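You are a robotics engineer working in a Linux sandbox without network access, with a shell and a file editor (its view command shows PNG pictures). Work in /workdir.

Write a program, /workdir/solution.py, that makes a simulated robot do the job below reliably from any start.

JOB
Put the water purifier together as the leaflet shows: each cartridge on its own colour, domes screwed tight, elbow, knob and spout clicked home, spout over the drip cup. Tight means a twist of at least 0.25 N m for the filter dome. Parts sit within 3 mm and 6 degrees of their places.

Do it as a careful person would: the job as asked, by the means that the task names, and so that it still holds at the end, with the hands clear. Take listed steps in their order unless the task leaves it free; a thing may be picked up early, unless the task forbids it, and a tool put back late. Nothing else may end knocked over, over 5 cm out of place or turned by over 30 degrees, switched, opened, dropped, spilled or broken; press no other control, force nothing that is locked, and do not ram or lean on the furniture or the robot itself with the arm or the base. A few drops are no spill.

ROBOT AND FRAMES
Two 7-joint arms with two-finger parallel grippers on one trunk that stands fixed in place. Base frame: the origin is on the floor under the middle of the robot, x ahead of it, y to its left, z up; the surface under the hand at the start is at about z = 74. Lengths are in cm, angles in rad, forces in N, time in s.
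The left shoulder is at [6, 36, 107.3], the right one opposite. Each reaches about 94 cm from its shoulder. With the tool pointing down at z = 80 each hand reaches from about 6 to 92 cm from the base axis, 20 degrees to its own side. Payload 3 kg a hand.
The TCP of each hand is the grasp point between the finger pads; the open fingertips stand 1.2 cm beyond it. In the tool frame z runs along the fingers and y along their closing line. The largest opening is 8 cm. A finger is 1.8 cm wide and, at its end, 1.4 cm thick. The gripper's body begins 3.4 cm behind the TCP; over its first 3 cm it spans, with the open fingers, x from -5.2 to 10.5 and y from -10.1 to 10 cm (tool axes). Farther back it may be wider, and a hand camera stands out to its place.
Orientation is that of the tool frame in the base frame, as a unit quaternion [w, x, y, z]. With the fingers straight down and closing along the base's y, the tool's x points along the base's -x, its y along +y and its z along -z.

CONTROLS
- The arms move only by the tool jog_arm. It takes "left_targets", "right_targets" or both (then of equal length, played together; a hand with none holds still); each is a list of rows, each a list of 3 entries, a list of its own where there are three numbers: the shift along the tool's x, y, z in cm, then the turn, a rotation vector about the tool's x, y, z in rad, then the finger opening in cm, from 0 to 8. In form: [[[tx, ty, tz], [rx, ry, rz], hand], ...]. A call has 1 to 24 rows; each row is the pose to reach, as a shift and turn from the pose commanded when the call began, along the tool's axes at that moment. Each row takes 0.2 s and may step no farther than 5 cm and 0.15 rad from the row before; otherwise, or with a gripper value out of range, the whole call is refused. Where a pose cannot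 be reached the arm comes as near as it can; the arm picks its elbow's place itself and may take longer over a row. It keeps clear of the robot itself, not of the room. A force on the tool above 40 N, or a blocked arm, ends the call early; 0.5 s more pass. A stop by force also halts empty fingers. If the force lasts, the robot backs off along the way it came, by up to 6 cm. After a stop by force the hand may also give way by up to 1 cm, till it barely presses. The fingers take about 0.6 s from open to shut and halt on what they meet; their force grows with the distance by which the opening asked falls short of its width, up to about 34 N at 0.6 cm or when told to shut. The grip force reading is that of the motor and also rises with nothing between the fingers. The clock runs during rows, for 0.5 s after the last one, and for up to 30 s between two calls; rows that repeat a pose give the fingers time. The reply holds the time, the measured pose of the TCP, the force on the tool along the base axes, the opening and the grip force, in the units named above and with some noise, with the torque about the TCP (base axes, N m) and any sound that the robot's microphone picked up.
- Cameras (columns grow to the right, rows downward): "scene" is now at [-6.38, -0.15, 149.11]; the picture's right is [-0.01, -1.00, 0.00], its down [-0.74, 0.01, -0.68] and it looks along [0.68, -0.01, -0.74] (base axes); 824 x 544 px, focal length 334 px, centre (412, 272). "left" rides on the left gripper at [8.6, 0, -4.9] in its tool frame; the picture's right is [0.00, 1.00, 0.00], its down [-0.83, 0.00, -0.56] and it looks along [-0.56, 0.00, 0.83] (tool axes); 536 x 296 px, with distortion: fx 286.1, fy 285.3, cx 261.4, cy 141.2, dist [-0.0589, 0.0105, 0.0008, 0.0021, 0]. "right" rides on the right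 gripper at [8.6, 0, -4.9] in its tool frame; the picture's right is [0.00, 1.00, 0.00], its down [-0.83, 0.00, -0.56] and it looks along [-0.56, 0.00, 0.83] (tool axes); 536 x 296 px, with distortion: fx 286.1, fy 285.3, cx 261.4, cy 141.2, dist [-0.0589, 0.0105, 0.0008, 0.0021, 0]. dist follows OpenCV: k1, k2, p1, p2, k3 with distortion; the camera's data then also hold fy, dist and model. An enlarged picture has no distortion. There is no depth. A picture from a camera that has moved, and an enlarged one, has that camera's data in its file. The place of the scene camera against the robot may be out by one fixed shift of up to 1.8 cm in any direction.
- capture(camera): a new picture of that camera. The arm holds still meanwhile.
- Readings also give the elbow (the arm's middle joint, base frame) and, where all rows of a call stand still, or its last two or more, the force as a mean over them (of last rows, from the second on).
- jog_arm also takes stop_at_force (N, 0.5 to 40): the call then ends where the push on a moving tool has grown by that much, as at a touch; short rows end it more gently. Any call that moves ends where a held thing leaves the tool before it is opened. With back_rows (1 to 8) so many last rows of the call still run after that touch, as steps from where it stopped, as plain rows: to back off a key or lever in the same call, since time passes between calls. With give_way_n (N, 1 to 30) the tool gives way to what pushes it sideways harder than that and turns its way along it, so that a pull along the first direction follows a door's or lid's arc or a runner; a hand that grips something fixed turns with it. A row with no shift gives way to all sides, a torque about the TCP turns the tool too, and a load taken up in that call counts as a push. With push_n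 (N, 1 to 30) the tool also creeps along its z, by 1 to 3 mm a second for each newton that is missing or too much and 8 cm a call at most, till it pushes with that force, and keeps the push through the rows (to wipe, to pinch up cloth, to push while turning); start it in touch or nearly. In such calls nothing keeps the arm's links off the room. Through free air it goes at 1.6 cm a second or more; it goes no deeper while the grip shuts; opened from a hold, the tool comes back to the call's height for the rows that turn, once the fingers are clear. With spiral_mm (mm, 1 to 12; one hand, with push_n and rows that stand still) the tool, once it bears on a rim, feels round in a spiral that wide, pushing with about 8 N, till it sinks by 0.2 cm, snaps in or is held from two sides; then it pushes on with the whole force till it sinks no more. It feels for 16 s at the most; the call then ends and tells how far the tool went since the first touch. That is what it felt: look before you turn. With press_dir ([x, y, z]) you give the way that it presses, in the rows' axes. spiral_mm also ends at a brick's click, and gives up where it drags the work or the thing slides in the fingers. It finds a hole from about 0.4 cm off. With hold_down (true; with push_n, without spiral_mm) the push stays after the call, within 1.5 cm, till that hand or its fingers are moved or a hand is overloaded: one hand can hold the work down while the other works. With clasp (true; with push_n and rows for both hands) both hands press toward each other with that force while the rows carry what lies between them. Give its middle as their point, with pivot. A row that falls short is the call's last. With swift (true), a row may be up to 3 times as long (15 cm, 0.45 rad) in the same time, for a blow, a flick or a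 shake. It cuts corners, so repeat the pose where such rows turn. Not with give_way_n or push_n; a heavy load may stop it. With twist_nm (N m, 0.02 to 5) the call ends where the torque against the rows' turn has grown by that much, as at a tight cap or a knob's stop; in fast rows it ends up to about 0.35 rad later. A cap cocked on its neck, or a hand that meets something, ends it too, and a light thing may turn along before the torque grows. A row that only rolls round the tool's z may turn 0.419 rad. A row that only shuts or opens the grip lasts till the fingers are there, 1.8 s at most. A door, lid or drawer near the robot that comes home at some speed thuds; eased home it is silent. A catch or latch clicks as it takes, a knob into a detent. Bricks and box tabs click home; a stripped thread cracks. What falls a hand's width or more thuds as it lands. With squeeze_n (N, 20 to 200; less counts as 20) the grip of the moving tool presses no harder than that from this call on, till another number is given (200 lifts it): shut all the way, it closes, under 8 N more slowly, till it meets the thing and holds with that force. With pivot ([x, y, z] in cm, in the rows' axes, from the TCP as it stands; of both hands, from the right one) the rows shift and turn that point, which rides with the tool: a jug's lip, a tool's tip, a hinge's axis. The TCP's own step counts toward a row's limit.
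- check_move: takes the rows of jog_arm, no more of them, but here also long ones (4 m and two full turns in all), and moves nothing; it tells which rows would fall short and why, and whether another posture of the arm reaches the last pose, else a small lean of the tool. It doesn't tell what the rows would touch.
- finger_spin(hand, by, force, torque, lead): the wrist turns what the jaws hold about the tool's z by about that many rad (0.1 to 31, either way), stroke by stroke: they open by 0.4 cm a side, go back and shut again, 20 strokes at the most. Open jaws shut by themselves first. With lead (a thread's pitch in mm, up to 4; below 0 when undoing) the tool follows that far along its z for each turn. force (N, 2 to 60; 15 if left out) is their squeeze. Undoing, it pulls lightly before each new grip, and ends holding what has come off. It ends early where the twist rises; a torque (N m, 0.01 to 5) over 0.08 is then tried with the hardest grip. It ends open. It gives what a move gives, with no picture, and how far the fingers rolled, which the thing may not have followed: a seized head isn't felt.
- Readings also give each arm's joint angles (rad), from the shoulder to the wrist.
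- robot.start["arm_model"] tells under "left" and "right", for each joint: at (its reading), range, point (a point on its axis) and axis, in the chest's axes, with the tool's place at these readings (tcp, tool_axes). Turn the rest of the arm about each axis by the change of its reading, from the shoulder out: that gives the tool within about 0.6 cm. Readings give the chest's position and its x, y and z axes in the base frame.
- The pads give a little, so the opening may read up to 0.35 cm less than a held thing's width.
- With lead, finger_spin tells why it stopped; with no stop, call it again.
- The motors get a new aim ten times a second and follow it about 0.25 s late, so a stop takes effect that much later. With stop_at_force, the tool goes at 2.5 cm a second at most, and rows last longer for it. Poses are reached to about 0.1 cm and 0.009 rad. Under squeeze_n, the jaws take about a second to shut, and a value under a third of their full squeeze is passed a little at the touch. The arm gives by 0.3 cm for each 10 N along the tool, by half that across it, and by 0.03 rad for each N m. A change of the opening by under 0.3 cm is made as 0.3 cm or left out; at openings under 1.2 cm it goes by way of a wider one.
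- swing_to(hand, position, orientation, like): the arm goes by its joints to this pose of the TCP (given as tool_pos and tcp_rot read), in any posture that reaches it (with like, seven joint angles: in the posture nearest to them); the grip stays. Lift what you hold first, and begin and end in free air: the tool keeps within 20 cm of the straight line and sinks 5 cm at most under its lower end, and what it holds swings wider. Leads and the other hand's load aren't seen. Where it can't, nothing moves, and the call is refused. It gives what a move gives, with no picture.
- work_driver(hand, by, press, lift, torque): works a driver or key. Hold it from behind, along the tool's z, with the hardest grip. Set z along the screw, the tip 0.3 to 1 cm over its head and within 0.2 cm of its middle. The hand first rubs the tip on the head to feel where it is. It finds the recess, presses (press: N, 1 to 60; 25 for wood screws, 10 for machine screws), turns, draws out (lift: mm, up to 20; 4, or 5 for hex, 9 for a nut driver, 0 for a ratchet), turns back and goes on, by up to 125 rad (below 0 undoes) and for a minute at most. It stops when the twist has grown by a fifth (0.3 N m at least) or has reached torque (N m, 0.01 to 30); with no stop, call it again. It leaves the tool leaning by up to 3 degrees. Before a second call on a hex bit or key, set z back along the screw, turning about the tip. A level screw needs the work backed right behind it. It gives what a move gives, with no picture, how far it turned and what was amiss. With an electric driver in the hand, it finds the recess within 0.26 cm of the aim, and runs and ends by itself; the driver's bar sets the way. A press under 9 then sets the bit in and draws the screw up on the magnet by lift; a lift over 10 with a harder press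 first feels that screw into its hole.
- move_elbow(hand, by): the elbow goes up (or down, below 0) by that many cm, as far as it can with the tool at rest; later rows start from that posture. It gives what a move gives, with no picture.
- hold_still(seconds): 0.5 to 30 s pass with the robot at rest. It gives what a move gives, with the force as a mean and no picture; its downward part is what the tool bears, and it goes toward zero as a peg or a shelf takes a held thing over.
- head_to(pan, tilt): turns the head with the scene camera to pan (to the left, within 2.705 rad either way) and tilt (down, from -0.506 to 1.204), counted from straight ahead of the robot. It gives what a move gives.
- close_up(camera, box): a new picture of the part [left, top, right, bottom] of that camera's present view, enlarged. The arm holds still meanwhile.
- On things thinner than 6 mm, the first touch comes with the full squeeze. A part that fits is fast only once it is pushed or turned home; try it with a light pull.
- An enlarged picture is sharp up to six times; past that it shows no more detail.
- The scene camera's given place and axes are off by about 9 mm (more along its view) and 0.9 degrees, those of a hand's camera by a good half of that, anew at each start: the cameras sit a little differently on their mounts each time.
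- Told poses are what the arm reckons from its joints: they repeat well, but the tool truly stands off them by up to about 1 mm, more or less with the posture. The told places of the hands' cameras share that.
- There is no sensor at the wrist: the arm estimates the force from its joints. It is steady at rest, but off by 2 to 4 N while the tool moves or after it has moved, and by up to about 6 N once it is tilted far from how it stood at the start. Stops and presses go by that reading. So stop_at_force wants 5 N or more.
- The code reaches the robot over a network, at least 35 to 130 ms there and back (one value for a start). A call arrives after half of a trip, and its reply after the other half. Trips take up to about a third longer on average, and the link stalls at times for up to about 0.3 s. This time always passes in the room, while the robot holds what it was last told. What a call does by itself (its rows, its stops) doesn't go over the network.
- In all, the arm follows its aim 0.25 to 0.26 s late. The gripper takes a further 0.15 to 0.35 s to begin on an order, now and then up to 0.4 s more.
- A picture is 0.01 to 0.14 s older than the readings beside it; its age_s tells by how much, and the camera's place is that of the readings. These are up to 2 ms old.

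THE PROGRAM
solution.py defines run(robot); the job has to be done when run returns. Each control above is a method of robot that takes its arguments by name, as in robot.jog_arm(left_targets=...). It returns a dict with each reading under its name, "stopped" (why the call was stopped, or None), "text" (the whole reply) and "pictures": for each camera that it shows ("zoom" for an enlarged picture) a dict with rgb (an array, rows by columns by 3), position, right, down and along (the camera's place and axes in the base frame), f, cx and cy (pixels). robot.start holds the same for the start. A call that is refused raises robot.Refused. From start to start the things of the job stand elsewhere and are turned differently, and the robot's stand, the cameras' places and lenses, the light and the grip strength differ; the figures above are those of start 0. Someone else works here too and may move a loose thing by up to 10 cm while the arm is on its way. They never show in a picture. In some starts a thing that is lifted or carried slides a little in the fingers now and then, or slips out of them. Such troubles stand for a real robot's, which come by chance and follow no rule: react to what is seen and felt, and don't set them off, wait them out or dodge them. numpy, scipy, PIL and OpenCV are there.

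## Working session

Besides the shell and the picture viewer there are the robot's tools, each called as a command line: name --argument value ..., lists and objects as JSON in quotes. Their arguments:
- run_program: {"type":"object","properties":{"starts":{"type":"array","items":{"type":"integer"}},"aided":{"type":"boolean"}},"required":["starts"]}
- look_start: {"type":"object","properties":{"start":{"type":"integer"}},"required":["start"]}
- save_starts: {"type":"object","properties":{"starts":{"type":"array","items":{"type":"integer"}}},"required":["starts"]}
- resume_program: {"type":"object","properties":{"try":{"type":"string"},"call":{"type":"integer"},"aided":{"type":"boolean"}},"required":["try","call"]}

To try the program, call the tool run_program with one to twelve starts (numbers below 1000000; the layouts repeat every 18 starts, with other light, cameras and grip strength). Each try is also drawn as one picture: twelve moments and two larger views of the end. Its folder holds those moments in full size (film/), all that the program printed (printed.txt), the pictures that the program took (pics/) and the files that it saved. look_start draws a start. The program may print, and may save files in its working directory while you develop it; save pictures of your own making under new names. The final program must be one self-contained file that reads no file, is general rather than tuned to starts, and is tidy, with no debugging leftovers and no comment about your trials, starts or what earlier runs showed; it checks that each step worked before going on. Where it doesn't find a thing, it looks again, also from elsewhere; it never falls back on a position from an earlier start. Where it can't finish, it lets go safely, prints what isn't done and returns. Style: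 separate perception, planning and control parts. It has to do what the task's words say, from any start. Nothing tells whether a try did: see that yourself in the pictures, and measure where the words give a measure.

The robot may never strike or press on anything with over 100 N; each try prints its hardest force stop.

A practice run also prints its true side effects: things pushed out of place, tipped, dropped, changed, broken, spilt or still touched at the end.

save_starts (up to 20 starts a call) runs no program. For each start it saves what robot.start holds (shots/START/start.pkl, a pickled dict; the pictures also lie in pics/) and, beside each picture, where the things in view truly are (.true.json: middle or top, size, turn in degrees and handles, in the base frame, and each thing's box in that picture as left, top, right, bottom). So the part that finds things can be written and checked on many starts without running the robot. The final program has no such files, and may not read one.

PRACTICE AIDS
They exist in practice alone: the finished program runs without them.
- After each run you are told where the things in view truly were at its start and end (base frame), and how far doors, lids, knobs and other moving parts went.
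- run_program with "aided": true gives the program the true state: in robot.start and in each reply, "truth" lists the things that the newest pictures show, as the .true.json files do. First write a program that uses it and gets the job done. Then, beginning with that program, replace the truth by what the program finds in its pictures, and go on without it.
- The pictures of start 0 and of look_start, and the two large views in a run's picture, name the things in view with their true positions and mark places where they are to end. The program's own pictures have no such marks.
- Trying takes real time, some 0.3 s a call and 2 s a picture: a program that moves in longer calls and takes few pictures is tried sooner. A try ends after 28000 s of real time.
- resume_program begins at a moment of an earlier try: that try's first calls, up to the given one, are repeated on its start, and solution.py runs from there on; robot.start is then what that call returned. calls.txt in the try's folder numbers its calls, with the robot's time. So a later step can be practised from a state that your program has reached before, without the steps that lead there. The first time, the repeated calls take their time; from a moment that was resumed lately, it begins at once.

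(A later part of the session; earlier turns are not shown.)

```bash
cd /workdir && cat src/c_parts.py src/h_tactics.py
```

```text
# ======================================================================================
# The kit: what its parts look like, how they come to rest and how they can be gripped
# ======================================================================================

# Places on the purifier's base, from the middle of its footprint: x to the right, y to the back.
DECK = 2.8
NECKS = [pose((x, 4.5, 4.6)) for x in (-10, 0, 10)]
ELBOW_SOCKET, SPOUT_SOCKET = pose((-11.5, -5.3, 4.2)), pose((11.5, -5.3, 4.2))
KNOB_STEM, CUP_RIM = pose((-4.5, -5.3, 3.2)), pose((4.0, -5.3, DECK))
PAINT_RADII = (3.1, 3.7)
RING_PLACES = [pose((x, 0, 1.5)) for x in (-7.5, 0, 7.5)]
BOARD_HOLES = [pose((x, 0, 1.75)) for x in (14.8, 20.0, 25.2)]
BLOCK_HOLES = [pose((0, y, 2.17)) for y in (-3.35, 3.35)]
RING_RADIUS, RING_WALL = 2.55, 0.52
CARTRIDGE_HEIGHT, DOME_HEIGHT, CUP_HEIGHT, GRID_STEP = 8.5, 12.4, 1.8, 0.6
DOME_SINK, THREAD_LEAD_MM = 1.3, 3.0      # how far a dome screws down its neck, and the thread's pitch


def base_shape():
    shape = Shape(blur=0.15).box((-14.85, -9.35, 0), (14.85, 9.35, DECK), "deck", sharp=False)
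    solids = [cuboid((-15, -9.5, 0), (15, 9.5, DECK - 0.2))]
    for neck in NECKS:
        for radius in PAINT_RADII:
            shape.circle(radius, -1.78, neck)
        shape.lathe([(2.27, -1.8), (2.27, -0.2), (2.1, 0), (0, 0)], None, neck, soft=(0, 1))
        shape.lathe([(0.55, 0), (0.55, 1.2), (0.3, 1.6), (0, 1.6)], None, neck, soft=(0, 1))
        solids += [cylinder(2.27, -1.8, 0, neck), cylinder(0.55, 0, 1.6, neck)]
    for socket in (ELBOW_SOCKET, SPOUT_SOCKET):
        shape.lathe([(1.2, -1.4), (1.2, 0), (0.85, 0), (0.62, -0.3), (0.62, -1.4)], None, socket, soft=(3, 4))
        solids.append(cylinder(1.2, -1.4, 0, socket))
    shape.lathe([(1.3, -0.4), (1.3, 0), (0.4, 0), (0.4, 0.9), (0.25, 1.1), (0, 1.1)], None, KNOB_STEM, soft=(2, 3))
    shape.lathe([(3.2, 0), (3.2, 0.5), (3.0, 0.5), (2.8, 0)], None, CUP_RIM, soft=(0, 3))
    return shape.finish(*solids, cylinder(1.3, -0.4, 0, KNOB_STEM), cylinder(0.4, 0, 1.1, KNOB_STEM),
                        cylinder(3.2, 0, 0.5, CUP_RIM))


def holed(shape, holes):
    for hole in holes:
        shape.circle(0.65, 0, hole)
    return shape.finish()


def board_shape():
    shape = Shape().box((-11.2, -4, 0), (33.8, 4, 0.6), "wood").box((12.3, -2.5, 0), (27.6, 2.5, 1.75), "wood")
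    for y in (-1.1, 1.1):
        shape.box((-10.7, y - 0.35, 0), (10.7, y + 0.35, 1.5))
    return holed(shape, BOARD_HOLES)


def ring_shape():
    angles = np.linspace(0, 2 * np.pi, 9)
    profile = [(RING_RADIUS + RING_WALL / 2 * np.cos(a), RING_WALL / 2 * (1 + np.sin(a))) for a in angles]
    shape = Shape(ROUND).lathe(profile, soft=(1, 2, 3, 5, 6, 7, 8))
    around = np.linspace(0, 2 * np.pi, SKIN_COUNT, endpoint=False)
    shape.add_skin(RING_RADIUS * np.column_stack([np.cos(around), np.sin(around), 0 * around]) + 0.5 * EZ, "black")
    return shape.finish(cylinder(RING_RADIUS + RING_WALL / 2, 0, RING_WALL))


def cartridge_shape(end_colour, side_colour):
    top = CARTRIDGE_HEIGHT
    shape = Shape(ROUND).lathe([(1.85, 0), (1.85, top - 0.1)], side_colour, soft=(1,))
    shape.lathe([(1.85, top - 0.1), (1.77, top), (0.78, top)], end_colour, soft=(0,))
    shape.lathe([(1.85, 0), (0.78, 0)], end_colour, soft=(0,))
    shape.lathe([(0.78, top), (0.62, top - 0.25), (0.62, 0.25), (0.78, 0)], soft=(0, 1, 2, 3))
    return shape.finish(cylinder(1.85, 0, top))


def stopper_shape():
    profile = [(0, -1), (0.4, -1), (0.56, -0.8), (0.56, 0), (1.5, 0), (1.5, 0.4), (0.65, 0.4), (0.65, 1.5),
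               (0.52, 1.65), (0, 1.65)]
    return Shape(ROUND).lathe(profile, "blue", soft=(2, 7)).finish(
        cylinder(0.45, -1, 0), cylinder(1.5, 0, 0.4), cylinder(0.62, 0.4, 1.62))


def dome_shape():
    shape = Shape(ROUND).lathe([(2.3, 1.8), (2.3, 0), (2.79, 0), (2.79, 1.8), (2.3, 1.8)], "white", soft=(4,))
    shape.lathe([(2.5, 1.8), (2.5, 9.86)], "glass", soft=(0, 1), opaque=False)
    shape.lathe([(0, 9.86), (2.71, 9.86), (2.71, 12.0), (2.41, DOME_HEIGHT), (0, DOME_HEIGHT)], "white", soft=(2,))
    return shape.finish(cylinder(2.77, 0, DOME_HEIGHT))


def knob_shape():
    shape = Shape(ROUND).lathe([(0.42, 1.2), (0.42, 0), (1.46, 0), (1.46, 1.75), (1.17, 1.95), (0, 1.95)], "red",
                              soft=(0, 3))
    return shape.finish(cylinder(1.46, 0, 1.95))


def elbow_shape():
    outlet = frame_along(EX, (0, 0, 2.2))
    shape = Shape().lathe([(0, -1.2), (0.45, -1.2), (0.59, -0.9), (0.59, 0), (1.05, 0), (1.05, 3.03), (0.8, 3.3),
                           (0, 3.3)], "blue", soft=(2,))
    shape.lathe([(0.8, 0.7), (0.8, 2.4), (0.67, 2.4)], "blue", outlet, soft=(0, 2))
    shape.lathe([(0.67, 2.4), (0.67, 2.8), (0, 2.8)], "white", outlet, soft=(0,))
    return shape.finish(cylinder(0.55, -1.2, 0), cylinder(1.05, 0, 3.3), cylinder(0.78, 0, 2.8, outlet))


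def cup_shape():
    profile = [(0, 0), (2.7, 0), (2.7, CUP_HEIGHT), (2.4, CUP_HEIGHT), (2.4, 0.4), (0, 0.4)]
    return Shape(ROUND).lathe(profile, "slate").finish(cylinder(2.7, 0, CUP_HEIGHT))


def grid_shape():
    profile = [(0, 0), (2.3, 0), (2.3, GRID_STEP), (2.7, GRID_STEP), (2.7, 0.9), (0.6, 0.9), (0.6, 2.0), (0.48, 2.15),
               (0, 2.15)]
    shape = Shape(12).lathe(profile, "metal", soft=(1, 2, 5, 6))
    for frame, z in itertools.product(spin(np.arange(12) * np.pi / 6), (0, 0.9)):
        shape.circle(0.22, z, frame @ pose((1.47, 0, 0)))
    return shape.finish(cylinder(2.3, 0, GRID_STEP), cylinder(2.7, GRID_STEP, 0.9), cylinder(0.6, 0.9, 2.15))


def spout_shape():
    shape = Shape(blur=0.3).lathe([(0, -1.2), (0.4, -1.2), (0.55, -0.9), (0.55, 0), (2.1, 0), (2.1, 0.32), (1.15, 0.32),
                           (1.15, 2.23), (0.9, 2.43), (0, 2.43)], "metal", soft=(2, 3, 6, 7))
    rise = [(1.95 * (1 - np.cos(a)), 0, 8.55 + 1.95 * np.sin(a)) for a in np.radians([0, 30, 60, 90])]
    fall = [(6.26 + 1.24 * np.sin(a), 0, 9.26 + 1.24 * np.cos(a)) for a in np.radians([0, 45, 90])]
    line = np.array([(0, 0, 2.43), *rise, *fall, (7.5, 0, 8.15)])
    solids = [cylinder(0.5, -1.2, 0), cylinder(2.1, 0, 0.32), cylinder(1.15, 0.32, 2.43)]
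    for index, (start, end) in enumerate(zip(line, line[1:])):
        frame, length = frame_along(end - start, start), norm(end - start)
        shape.lathe([(0.45, 0), (0.45, length)], "metal", frame, soft=(0,) if index == len(line) - 2 else (0, 1))
        solids.append(cylinder(0.45, 0, length, frame))
    return shape.finish(*solids)


# A grip: the tool's pose on the part, the width held, the opening to come and go with, how far the hand
# backs off along its fingers before it rises, how much it is disliked, and whether it may put the part home.
Grip = namedtuple("Grip", "frame width opening back cost final")
DOWN = pose(axes=np.diag([-1.0, 1.0, -1.0]))


def grip(height, lean, width, room, final=False, cost=0.0, out=0.0, side=0.0, bearing=0, back=0.0):
    """A grip across the part's axis. The hand leans from that axis by so many degrees, below 0 with its camera under."""
    frame = spin(np.radians(bearing)) @ pose((out * np.sign(lean), side, height)) @ spin(np.radians(lean), EY) @ DOWN
    return Grip(frame, width, min(width + room, 8.0), back, cost, final)


def top_grips(heights, width, room, most=25):
    """Grips from above; heights gives the TCP's height for each lean."""
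    return [grip(height, sign * lean, width, room, lean <= most)
            for lean, height in heights.items() for sign in ((1, -1) if lean else (1,))]


def side_grips(height, leans, width, room, **rest):
    return [grip(height, sign * lean, width, room, **rest) for lean in leans for sign in (1, -1)]


def lying_grips(rest, point, across, width, height):
    """Grips from above, only for moving a part that lies so: across a point of it, with the TCP that high over it."""
    side = unit((rest[:3, :3] @ across) * (1, 1, 0))
    place = inverse(rest) @ pose(apply(rest, np.array(point, float)), np.column_stack([np.cross(side, EZ), side, EZ]))
    grips = [grip(height + 0.008 * abs(lean), lean, width, 1.3, cost=1.5, bearing=bearing)
             for bearing in (0, 180) for lean in (0, -22, 25, 45)]
    return [each._replace(frame=place @ each.frame) for each in grips]


def tilted(degrees, axis=EY):
    return spin(np.radians(degrees), axis)


class Kind:
    """A kind of part: its shape, the ways it lies on a flat top, and its grips."""

    def __init__(self, name, shape, rests=(np.eye(4),), grips=(), squeeze=20, usual=1, flops=(), plug=False,
                 reversible=False, slack=0.0):
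        self.name, self.shape, self.grips, self.squeeze = name, shape, list(grips), squeeze
        self.slack = slack                                                # how far the fingers may graze its support
        self.plug = plug                                                  # it can stand in a hole
        self.rests = [self.grounded(rest) for rest in rests]
        self.usual_rests = self.rests[:usual]                             # the others come about only by a fall
        self.flops = [(self.grounded(rest), self.rests[index]) for rest, index in flops]   # let go so, it falls so
        self.symmetries = spin(np.arange(24 if shape.fold > 1 else 1) * np.pi / 12)
        if reversible:
            self.symmetries = np.vstack([self.symmetries, pose(2 * shape.centre) @ tilted(180) @ self.symmetries])

    def grounded(self, rest):
        """The pose moved so that the part's middle is over the origin and its lowest point at height 0."""
        return pose((*-apply(rest, self.shape.centre)[:2], -apply(rest, self.shape.hull)[:, 2].min())) @ rest

    def headings(self, rest, step):
        """The turns about the vertical that make a rest pose look different."""
        fold = self.shape.fold if abs(rest[2, 2]) > 0.999 else 1
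        return spin(np.arange(0, 2 * np.pi / fold - 1e-6, step))


def cartridge_kind(colour, side_colour):
    grips = top_grips({0: 7.3, 20: 7.3}, 3.7, 2.0) + side_grips(6.6, (45, 60, 90), 3.7, 2.0, cost=0.3)
    return Kind(f"{colour} cartridge", cartridge_shape(colour, side_colour), [tilted(0), tilted(90)], grips,
                reversible=True)


def elbow_grips():
    grips = []
    for (bearing, side), shy in itertools.product(((90, -0.875), (-90, 0.875)), (0, 0.3)):
        place = dict(width=3.85, room=1.4, bearing=bearing, side=side)
        grips += [grip(2.6, 0, final=True, **place)] * (not shy)
        grips += [grip(2.3, lean, out=0.7 + shy, final=lean in (-38, -45), cost=0.5 + 3 * shy, **place)
                  for lean in (65, 45, -38, -45, -55)]
        grips += [grip(2.2, lean, out=0.6 + shy, cost=3 * shy, **place) for lean in (90, -90, 115, -70)]
    for lying in ELBOW_RESTS:
        grips += lying_grips(lying, (2.15, 0, 2.2), EZ, 1.6, 0.35) + lying_grips(lying, (0, 0, 0.35), EX, 2.1, 0.35)
        grips += lying_grips(lying, (0, 0, 1.05), EZ, 4.5, 0.35)
    return grips


def spout_grips():
    grips = []
    for bearing in (0, 180):
        grips.append(Grip(pose((0.3, 0, 9.3)) @ tilted(bearing, EZ) @ DOWN, 0.9, 3.0, 0.0, 0.0, True))
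        grips += [grip(4.6, lean, 0.9, 2.2, out=0.3, bearing=bearing + 90, back=4.0)
                  for lean in (-45, -55, -65, 70, 100, -100, 125)]
    for lying in SPOUT_RESTS:
        grips += lying_grips(lying, (3.4, 0, 10.5), EZ, 0.9, 0.9) + lying_grips(lying, (0, 0, 7.2), EX, 0.9, 0.5)
        grips += lying_grips(lying, (0, 0, 1.45), EX, 2.3, 0.1)
    return grips


def neck_grips():
    grips = [grip(0.1, lean, 4.5, 2.0, bearing=bearing) for bearing in range(0, 360, 30) for lean in (0, -20, 20)]
    return [each._replace(frame=neck @ each.frame) for neck in NECKS for each in grips]


ELBOW_RESTS = [tilted(90 * side, EX) @ tilted(-5 * side, EZ) for side in (1, -1)]
SPOUT_RESTS = [tilted(99, EX), tilted(-99, EX)]
BASE = Kind("purifier base", base_shape(), squeeze=200, grips=neck_grips())
BOARD = Kind("board", board_shape())
BLOCK = Kind("block", holed(Shape().box((-4, -5.5, 0), (4, 5.5, 2.17), "wood"), BLOCK_HOLES))
LEAFLET = Kind("leaflet", Shape().box((-21, 0, -0.3), (21, 30, 0), "white").finish(), [tilted(60, EX)])
RING = Kind("sealing ring", ring_shape(), squeeze=200, slack=0.6,
            grips=[grip(1.27, 0, 0.45, 0.85, final=True, side=side) for side in (RING_RADIUS, -RING_RADIUS)])
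CARTRIDGES = {colour: cartridge_kind(colour, side)
              for colour, side in (("white", "felt"), ("black", "black"), ("orange", "orange"))}
STOPPER = Kind("stopper", stopper_shape(), [tilted(0), tilted(43), tilted(127), tilted(180)],
               top_grips({0: 1.75, 20: 1.98, 40: 2.0}, 1.3, 1.5, most=40)
               + side_grips(0.2, (82, 97, 112, 135), 3.0, 1.6, out=0.35, cost=0.5),
               squeeze=200, usual=3, flops=[(tilted(62), 1)])
DOME = Kind("filter dome", dome_shape(), [tilted(0), tilted(90.3), tilted(180)],
            top_grips({0: 11.1, 20: 11.1}, 5.4, 2.0, most=0) + side_grips(10.9, (35, 45, 60), 5.4, 2.0)
            + side_grips(6.0, (65, 90, 115, 130), 5.0, 2.2, cost=0.5) + side_grips(1.2, (135,), 5.6, 2.0, cost=0.5)
            + side_grips(10.9, (75, 90, 115), 5.4, 1.6, cost=1.5) + side_grips(1.0, (65, 90, 115), 5.6, 1.6, cost=1.5)
            + side_grips(3.5, (90,), 5.0, 1.6, cost=1.0) + side_grips(8.3, (90,), 5.0, 1.6, cost=1.0),
            squeeze=200, usual=2)
KNOB = Kind("knob", knob_shape(), [tilted(0), tilted(90), tilted(180)],
            top_grips({0: 1.45, 12: 1.6, 25: 1.7, 45: 1.7}, 2.9, 1.6)
            + [grip(2.25, lean, 2.9, 1.4, cost=2.0, out=0.5) for lean in (0, -15, -25)]
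            + side_grips(0.9, (60, 90), 2.9, 1.6, out=0.2, cost=0.5) + side_grips(0.3, (135,), 2.9, 1.6, cost=0.5),
            squeeze=200)
ELBOW = Kind("hose elbow", elbow_shape(), ELBOW_RESTS, elbow_grips(), squeeze=200, usual=2, plug=True)
CUP = Kind("drip cup", cup_shape(), [tilted(0), tilted(90), tilted(180)],
           top_grips({0: 1.95, 12: 2.1, 25: 2.2, 45: 1.7}, 5.4, 1.6) + side_grips(0.1, (135,), 5.4, 1.6, cost=0.5))
GRID = Kind("drip grid", grid_shape(), [tilted(0), tilted(151)],
            top_grips({0: 2.25, 12: 2.4, 25: 2.5, 45: 2.55}, 1.2, 1.8)
            + side_grips(0.5, (105, 120), 5.4, 1.6, out=0.3, cost=0.5), squeeze=200, flops=[(tilted(62), 0)])
SPOUT = Kind("spout", spout_shape(), SPOUT_RESTS, spout_grips(), squeeze=200, usual=2, plug=True)
KIT = [*CARTRIDGES.values(), *[DOME] * 3, *[RING] * 3, ELBOW, *[STOPPER] * 3, KNOB, CUP, GRID, SPOUT]
# ======================================================================================
# Planning: the leaflet's steps, and which part to move next
# ======================================================================================

# A step: the part's pose on the base when it is let go, how far it sinks after that, how deep it
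# reaches into its seat, the skill that takes it home, and the step whose part is its seat, if the base is not.
Step = namedtuple("Step", "kind place sink depth fasten seat", defaults=[None])


def leaflet_steps(paint):
    cup = Step(CUP, CUP_RIM, 0, 0.5, "settle")
    return [*(Step(RING, neck, neck[2, 3] - DECK, 0.6, "settle") for neck in NECKS),
            *(Step(CARTRIDGES[paint[index]], neck, 0, 1.6, "push") for index, neck in enumerate(NECKS)),
            *(Step(STOPPER, raised(neck, CARTRIDGE_HEIGHT), 0, 1.0, "push") for neck in NECKS),
            *(Step(DOME, neck, DOME_SINK, CARTRIDGE_HEIGHT + 1.7, "screw") for neck in NECKS),
            Step(KNOB, KNOB_STEM, 0, 1.1, "click"),
            Step(ELBOW, ELBOW_SOCKET @ spin(np.pi), 0, 1.2, "click"),
            cup, Step(GRID, raised(CUP_RIM, CUP_HEIGHT - GRID_STEP), 0, GRID_STEP, "settle", cup),
            Step(SPOUT, SPOUT_SOCKET @ spin(np.pi), 0, 1.2, "click")]


def best_of(moves):
    return min(filter(None, moves), key=lambda move: move.cost, default=None)


def dearer(move, extra):
    return move and move._replace(cost=move.cost + extra)


class Tactics:
    """Keeps to the order of the steps, and makes room where the parts lie too close for the hand."""

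    def __init__(self, world, planner):
        self.world, self.planner, self.steps = world, planner, leaflet_steps(world.paint)
        self.safe = {}             # where parts lie that can wait there for their turn
        self.stuck = {}            # during which step there was no way to put a part aside

    def part_of(self, step):
        return next((part for part in self.world.parts if part.home is step), None)

    def open_steps(self):
        return [step for step in self.steps if not self.part_of(step)]

    def loose(self, *kinds):
        return [part for part in self.world.all_of(*kinds or KIT) if not part.home]

    def astray(self, part):
        """Whether a loose part lies on the base."""
        return distances(self.world.the(BASE).solids[0], np.array([*part.centre[:2], TABLE_Z + 1])) < 0

    def lodged(self, part, goal):
        """Whether a loose part stands in its seat, so that it only has to be taken home."""
        offset = misplacement(part.kind.shape, part.pose, goal.release)
        return norm(offset[:2]) < 0.4 and offset[2] < 0.6 and norm(offset[3:]) < 0.09

    def fixed(self):
        return [thing for thing in self.world.things if thing.home or thing.kind not in KIT]

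    def goal_of(self, step):
        base = self.world.the(BASE)
        release = base.pose @ step.place
        return Berth(release, raised(release, -step.sink), self.part_of(step.seat) if step.seat else base, step.depth, 0.0)

    def outlook(self, part, reserved=()):
        """The part's goal, and a planner for the time when its turn comes that keeps off the reserved places."""
        steps = self.open_steps()
        turn = max(index for index, step in enumerate(steps) if step.kind is part.kind)
        fitted = [Thing(step.kind, self.goal_of(step).rest) for step in steps[:turn]]
        margins = [solid._replace(radius=solid.radius + 0.5) for thing in fitted for solid in thing.solids]
        return self.goal_of(steps[turn]), self.planner.among(self.fixed() + fitted + [part], [*margins, *reserved])

    def clearing(self, part, options, pinned=(), reserved=()):
        """The best of a planner's options for the part, or else a move that takes a loose part out of their way."""
        kept, blockers = self.fixed() + [part, *pinned], []
        if move := best_of(options(self.planner, part)):
            return move
        wanted = best_of(options(self.planner.among(kept), part))
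        if not wanted or len(pinned) > 1:
            return None
        others = [other for other in self.loose() if other not in kept and norm(other.centre - part.centre) < 35]
        for other in sorted(others, key=lambda other: (bool(self.planner.picks(other)), -norm(other.centre - part.centre))):
            move = best_of(options(self.planner.among(kept + [other]), part))
            (kept if move else blockers).append(other)
            wanted = move or wanted
        reserved = [*reserved, *self.planner.footprint(wanted)]
        return dearer(best_of(self.aside(other, (*pinned, part), reserved) for other in blockers), 8 * len(blockers))

    def room_for(self, part, pinned=(), reserved=()):
        """A move that helps a hand to get at the part: another part goes aside, or this one is drawn out."""
        if self.planner.picks(part):
            return None
        move = self.clearing(part, Planner.lifts, pinned, reserved)
        if move and move.cost < 30:
            return move
        return best_of([move, dearer(self.clearing(part, Planner.strokes, pinned, reserved), 20)])

    def aside(self, part, pinned=(), reserved=()):
        """A move toward putting the part where it can wait for its turn."""
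        return self.planner.transfer(part, *self.outlook(part, reserved)) or self.room_for(part, pinned, reserved)

    def endangered(self, part):
        """Whether the growing purifier will keep the hand from the part."""
        if norm(self.safe.get(part, np.inf) - part.centre) < 0.5:
            return False
        if self.astray(part):
            return True
        later = self.outlook(part)[1]
        if later.picks(part) or (not self.planner.among(self.fixed() + [part]).picks(part) and later.strokes(part)):
            self.safe[part] = part.centre
            return False
        return True

    def next_move(self, step, goal):
        """The next move toward the step's goal; None if there is none."""
        if step.kind is RING and (move := self.clearing(self.world.the(BASE), Planner.hauls)):
            return move
        for part in self.loose():
            if part.kind is not step.kind and self.stuck.get(part) is not step and self.endangered(part):
                if move := self.aside(part):
                    return move
                self.stuck[part] = step
        for astray in (True, False):
            parts = [part for part in self.loose(step.kind) if self.astray(part) == astray]
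            if move := best_of(self.planner.transfer(part, goal) for part in parts) or best_of(map(self.room_for, parts)):
                return move
        return None
```

```bash
cd /workdir && cat src/z_dev.py exp/ih.py exp/t2.py exp/p1.py exp/ms.py exp/lt.sh exp/ed.py; ls exp
```

```text
# development logging (not part of the final program)
import pickle, time, os, json
DEVLOG = dict(t0=time.time(), pics=[], matches=[], truth=[], calls=0, quiet=False, file=None, n=0)
def say(*a):
    if DEVLOG['file'] is None: DEVLOG['file'] = open('log.txt' if os.path.basename(os.path.dirname(os.getcwd())) == 'runs' else '/tmp/devlog.txt', 'w')
    print('%4.0f' % (time.time() - DEVLOG['t0']), *a, file=DEVLOG['file'], flush=True)
def in_run(): return os.path.basename(os.path.dirname(os.getcwd())) == 'runs'
def log_call(name, a, r):
    h = a.get('hand') or ('left' if 'left_targets' in a else 'right')
    extra = ' '.join(l for l in r['text'].split('head pan, tilt')[-1].split('\n')[1:] if 'picture' not in l)[:260]
    opts = {k: v for k, v in a.items() if 'targets' not in k and k not in ('hand', 'position', 'orientation', 'like')}
    say('   ', name[:5], h[0], len(a.get(h + '_targets', [])) or '', opts or '', r[h + '_tool_pos'], 'F', r[h + '_ft_force'], 'w', r[h + '_width'], extra)
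    if r.get('truth'): DEVLOG['truth'] = r['truth']
def log_picture(p, cam, rig):
    if not in_run(): return
    DEVLOG['n'] += 1; os.makedirs('v', exist_ok=True)
    d = {k: v for k, v in p.items() if k != 'rgb'}
    d.update(jpg=cv2.imencode('.jpg', np.asarray(p['rgb']), [cv2.IMWRITE_JPEG_QUALITY, 96])[1], cam=cam, tool={h: rig.tool(h) for h in HANDS}, q={h: rig.posture(h) for h in HANDS}, width={h: rig.width(h) for h in HANDS},
             mount=rig.cameras[cam].mount_error, tone=rig.cameras[cam].table_tone, world=dump_world(DEVLOG['world']) if 'world' in DEVLOG else None)
    pickle.dump(d, open('v/%03d.pkl' % DEVLOG['n'], 'wb'))
def dump_world(W):
    return dict(things=[(t.kind.name, t.pose) for t in W.things], homes=[t.home and [s is t.home for s in DEVLOG['job'].tactics.steps].index(True) for t in W.things], table=W.table, bounds=W.table_bounds, walls=[tuple(s) for s in W.walls], clutter=[tuple(s) for s in W.clutter])
def log_match(tag, kind, m, views, ref=None):
    c = apply(m.pose, kind.shape.centre); tilt = np.degrees(np.arccos(np.clip(m.pose[2, 2], -1, 1)))
    e = sum(evidence(kind.shape, m.pose[None], v, .1) for v in views); e = ''.join(str(min(9, int(10 * x))) for x in e[0, 0] / (e[1, 0] + 1e-9))
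    s = '' if ref is None else 'moved %s' % np.round(offset_of(m.pose, ref, kind.shape.centre) * [1, 1, 1, 57, 57, 57], 2).tolist()
    say('%s #%d %s %.2f sh%.2f sn%.2f e%s %s tilt %.0f' % (tag, DEVLOG['n'], kind.name, m.score, m.share, snugness(kind.shape, m.pose, views), e, np.round(c, 2).tolist(), tilt), s)
    if not in_run() or (tag == 'find' and m.score < .28): return
    for i, v in enumerate(views[-2:]):
        uv = v.project(apply(m.pose, kind.shape.hull))[0]; c = (np.clip(uv.min(0), 0, [v.width, v.height]) + np.clip(uv.max(0), 0, [v.width, v.height])) / 2
        r = max(20, .65 * np.max(np.clip(uv.max(0), 0, [v.width, v.height]) - np.clip(uv.min(0), 0, [v.width, v.height]))); k = 150 / r
        im = cv2.warpAffine(v.rgb, np.array([[k, 0, 150 - k * c[0]], [0, k, 150 - k * c[1]]]), (300, 300))
        ed = kind.shape.outline(apply(inverse(m.pose), v.eye)); P = apply(m.pose, ed[:, :3]); uv, d = v.project(P)
        for u, ok in zip(uv, v.shows(P)):
            if np.abs(u).max() < 9000: cv2.circle(im, tuple(np.round(((u - c) * k + 150) * 4).astype(int)), 3, (0, 255, 0) if ok else (255, 0, 255), -1, cv2.LINE_AA, 2)
        cv2.putText(im, '%s %d %.2f' % (tag, DEVLOG['n'] - len(views[-2:]) + 1 + i, m.score), (3, 292), 0, .55, (255, 255, 0), 1)
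        DEVLOG['calls'] += 1; os.makedirs('m', exist_ok=True); cv2.imwrite('m/%04d_%s_%03d_%s.jpg' % (DEVLOG['calls'], tag.replace(' ', ''), DEVLOG['n'], kind.name.split()[-1]), im[..., ::-1])
def restore(rig, world, run):
    "skips the survey: world and camera calibration from an earlier run of the same start"
    import glob
    kinds = {k.name: k for k in KIT + [BASE, BOARD, BLOCK, LEAFLET]}; folder = glob.glob('/workdir/runs/%s*' % run)[0]
    d = pickle.load(open(folder + '/world.pkl', 'rb')); world.doubt = 0
    world.things = [Thing(kinds[k], T) for k, T in d['things']]; world.table = d['table']; world.table_bounds = d['bounds']
    world.walls = [Solid(*s) for s in d['walls']]; world.clutter = [Solid(*s) for s in d['clutter']]; world.paint = {0: 'white', 1: 'black', 2: 'orange'}
    for t, h in zip(world.things, d['homes']): t.home = h
    if 'cams' in d:
        for c, (m, t) in d['cams'].items(): rig.cameras[c].mount_error, rig.cameras[c].table_tone = m, t
        return
    for f in sorted(glob.glob(folder + '/v/*.pkl')):
        p = pickle.load(open(f, 'rb')); rig.cameras[p['cam']].mount_error, rig.cameras[p['cam']].table_tone = p['mount'], p['tone']
def snapshot(job, name):
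    d = dump_world(job.world); d['cams'] = {c: (k.mount_error, k.table_tone) for c, k in job.rig.cameras.items()}
    pickle.dump(d, open(name, 'wb'))
def log_plan(step, cost, thing, visit, berth, goal):
    say('PLAN', step.kind.name, '|', thing.kind.name, '%.1f' % cost, visit.hand, 'grip', ([g is visit.grip for g in thing.kind.grips] + [True]).index(True), 'lean %.0f' % np.degrees(np.arccos(np.clip(-visit.tool[2, 2], -1, 1))),
        'STROKE' if visit.grip is TIPS else '', 'goal' if berth is goal else (berth.rest[:3, 3].round(1).tolist(), berth.seat and berth.seat.kind.name), 'clock', DEVLOG['job'].rig.readings['clock'])
def log_setback(e):
    import traceback; say('SETBACK', e if isinstance(e, Setback) else traceback.format_exc())
def log_end(job):
    snapshot(job, 'end.pkl')
    import resource; r = resource.getrusage(resource.RUSAGE_SELF); print('%.0f s, cpu %.0f, %d MB' % (time.time() - DEVLOG['t0'], r.ru_utime, r.ru_maxrss / 1024), 'pics', DEVLOG['n'])
"odd in-hand fits / inspections / glances"
import sys,re,glob,numpy as np
tag=sys.argv[2] if len(sys.argv)>2 else 'in hand'; st={}
for d in sorted(glob.glob(f'/workdir/runs/{sys.argv[1]}*')):
    for l in open(d+'/log.txt'):
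        m=re.match(r' *(\d+) %s #(\d+) (\D+) ([\d.]+) sh([\d.]+) sn([\d.]+) (e\d+) .* tilt (\d+)(?: moved (.*))?'%tag,l)
        if m:
            mv=np.array(eval(m.group(9) or '[0]*6')); sc,sh,sn=(float(m.group(i)) for i in (4,5,6))
            if sh>.3: st.setdefault(m.group(3),[]).append((sc,sn))
            if sh>.3 and (np.linalg.norm(mv[:3])>.22 or np.linalg.norm(mv[3:5])>3 or sn<.5 or sc<.2): print(d[-2:],m.group(2),m.group(3)[-9:],sc,sh,sn,m.group(7),mv.round(2).tolist() if m.group(9) else '')
for k,v in st.items(): v=np.array(v); print(k[-9:],len(v),'score',np.percentile(v[:,0],[0,20,50]).round(2),'sn',np.percentile(v[:,1],[0,20,50]).round(2))
from p1 import *
def inhand(run,n):
    v,W,S,d=load_view(run,n); v.told=inverse(d['tool'][d['cam']])@v.told
    return v
def ev(sh,T,v):
    e=evidence(sh,T[None],v,.1); return ''.join(str(min(9,int(10*x))) for x in e[0,0]/(e[1,0]+1e-9))
if __name__=='__main__':
    sh=STOPPER.shape; T0=inverse(STOPPER.grips[0].frame); ims=[]
    for n in (125,128):
        v=inhand('028_start68',n); sp=np.array([0.12, 0.04, 0.12, 0.015, 0.04, 0.015])
        for nm,T in (('nom',T0),('near',refine(sh,T0,[v],sp)),('held',held_fit(sh,T0,v).pose)):
            print(n,nm,'%.2f'%judged(sh,T,[v]).score,'%.2f'%snugness(sh,T,[v]),ev(sh,T,v),offset_of(T,T0,sh.centre)*[1,1,1,57,57,57],v.table_tone)
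            ims.append(draw(v,[(sh,T)]))
    sheet(ims,'/workdir/pics/s.png',3,536,294)
"offline planner test on the surveyed worlds"
from data import *
KINDS={k.name:k for k in KIT+[BASE,BOARD,BLOCK,LEAFLET]}
class State:
    def __init__(s): s.arms=ARMS; s.loads={h:None for h in HANDS}; s.busy_hand='right'; s.q={h:PARKED.copy() for h in HANDS}
    def posture(s,h): return s.q[h]
def world_of(n):
    d=pickle.load(open(f'/workdir/exp/world{n}.pkl','rb')); W=World(); W.doubt=0
    W.things=[Thing(KINDS[k],T) for k,T in d['things']]; W.table=d['table']; W.table_bounds=d['bounds']; W.walls=[Solid(*s) for s in d['walls']]; W.clutter=[Solid(*s) for s in d['clutter']]
    return W
def lean(T): return int(np.degrees(np.arccos(np.clip(-T[2,2],-1,1))))
def test(n,stop=None,noise=0):
    W=world_of(n); W.paint={0:'white',1:'black',2:'orange'}; S=State(); P=Planner(W,S); TT=Tactics(W,P); out=[]; t0=time.time(); N=0
    rng=np.random.default_rng(noise)
    for t in W.parts:
        if noise: t.pose=nudged(t.pose,np.r_[rng.normal(size=2)*.08,0,0,0,rng.normal()*.01],t.centre)
    for i,k in enumerate(W.missing()): W.things.append(Thing(k,W.the(BASE).pose@pose((-12-8*i,-25.5,0))@k.rests[0]))
    for si,step in enumerate(TT.steps):
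        s=step.kind.name[-5:]+':'; plain=True
        for k in range(16):
            goal=TT.goal_of(step); m=TT.next_move(step,goal)
            if m is None:
                t=[t for t in TT.loose() if t.kind is step.kind][0]; plain=False
                if stop and stop in t.kind.name: return W,P,TT,t,goal
                s+='FAIL(picks %d ends %d at %s tilt %d)'%(len(P.picks(t)),len(P.visits(t,goal.release[None],[g for g in t.kind.grips if g.final])[0]),t.centre.round(),180-lean(t.pose)); break
            if os.environ.get('V'): print('%.0f'%(time.time()-t0),step.kind.name,'|',m.thing.kind.name,m.thing.centre.round(),m.berth.rest[:3,3].round(),'%.0f'%m.cost,m.visit.grip is TIPS,flush=True)
            t,pick,b=m.thing,m.visit,m.berth; N+=1; S.q[pick.hand]=pick.posture; S.busy_hand=pick.hand
            if t.kind is not step.kind: s+='[%s]'%t.kind.name[-5:]; plain=False
            if k==0: s+='%.0f'%m.cost
            if pick.grip is TIPS:
                s+='~%d'%lean(pick.tool); t.pose=blend(t.pose,b.rest,[.5 if t.kind is DOME else .9])[0]; plain=False; continue
            if t.kind is BASE: s+='HAUL%.1f'%norm(b.rest[:3,3]-t.pose[:3,3]); W.move(t,b.rest); continue
            s+='%s%d%s'%(pick.hand[0],lean(pick.tool),'' if b is goal else 'H' if b.seat else 'T')
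            if pick.cost>6: s+='!%.0f'%pick.cost; plain=False
            if b is goal: break
            t.pose=b.rest
        else: s+='LOOP'; plain=False; t=[t for t in TT.loose() if t.kind is step.kind][0]
        t.pose=goal.rest; t.home=step
        if not plain or k>2: out.append(s)
    print(n,'%.0fs %d moves'%(time.time()-t0,N),' '.join(out),flush=True)
def load_world(d):
    W=World(); W.doubt=0
    W.things=[Thing(KINDS[k],T) for k,T in d['things']]; W.table=d['table']; W.table_bounds=d['bounds']; W.walls=[Solid(*s) for s in d['walls']]; W.clutter=[Solid(*s) for s in d['clutter']]
    for t,h in zip(W.things,d.get('homes',[])): t.home=h
    return W
def load_view(run,n):
    d=pickle.load(open(glob.glob(f'/workdir/runs/{run}*/v/{n:03d}.pkl')[0],'rb')); d['rgb']=cv2.imdecode(d['jpg'],1); cam=Camera(); cam.mount_error=d['mount']; cam.table_tone=d['tone']
    S=State(); S.q=d['q']; W=load_world(d['world']); return View(d,cam,body_of(d,d['cam'])),W,S,d
if __name__=='__main__':
    for n in eval(sys.argv[1]): test(n,noise=int(sys.argv[2]) if len(sys.argv)>2 else 0)
"contact sheet of a run's match pictures: ms.py rundir regex [last n]"
import sys,glob,re,cv2,numpy as np
from sheet import sheet
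fs=[f for d in sys.argv[1].split(',') for f in sorted(glob.glob(f'/workdir/runs/{d}*/m/*.jpg')) if re.search(sys.argv[2],f.split('/')[-1])]
fs=fs[-int(sys.argv[3]):] if len(sys.argv)>3 else fs[:24]
sheet([cv2.imread(f)[...,::-1].copy() for f in fs],'/workdir/pics/s.png',min(6,len(fs)),300,300); print(len(fs))
#!/bin/bash
# lt.sh run t0 t1 [width] : log lines between two times
awk -v a=$2 -v b=$3 '$1+0>=a && $1+0<=b' /workdir/runs/$1*/log.txt | sed "s/hardest press of base, trunk or arm so far: [0-9]* N//; s/stops so far: [0-9]*//; s/jog_a //; s/stop_at_force/saf/; s/  */ /g; s/, /,/g; s/the force on the tool changed by as much as was asked/FORCE/; s/; the commanded pose is now the measured one//; s/ (right hand)//; s/ (left hand)//; s/purifier //; s/filter //" | cut -c1-${4:-170}
def sub(f,a,b,n=1):
    f='/workdir/src/'+f if '/' not in f else f
    s=open(f).read(); assert s.count(a)>=1,(f,a); open(f,'w').write(s.replace(a,b) if n==0 else s.replace(a,b,n))
def between(f,a,b,new):
    f='/workdir/src/'+f if '/' not in f else f
    s=open(f).read(); i=s.index(a); j=s.index(b,i) if b else len(s); open(f,'w').write(s[:i]+new+s[j:])
__pycache__
all6.sh
b_shape_old.py
data.py
dev.py
ed.py
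ex.py
fix.pkl
g1.py
ih.py
kin.py
lg.sh
lt.sh
m1.py
m2.pkl
m2.py
m3.py
m4.py
m5.py
m6.py
m7.py
m8.py
m9.py
main_drag.py
main_last.py
main_settle.py
main_survey.py
main_wall.py
map.py
meas.py
ms.py
old
p1.py
p2.py
pall.sh
sheet.py
st.py
t1.py
t2.py
tones.pkl
top.py
v1.py
v2.py
v3.py
v4.py
v5.py
v6.py
v7.py
v8.py
v9.py
w1.py
w2.py
w3.py
w4.py
w5.py
w6.py
wl.py
world0.pkl
world1.pkl
world10.pkl
world11.pkl
world12.pkl
world13.pkl
world14.pkl
world15.pkl
world16.pkl
world17.pkl
world2.pkl
world3.pkl
world4.pkl
world5.pkl
world6.pkl
world7.pkl
world8.pkl
world9.pkl
```

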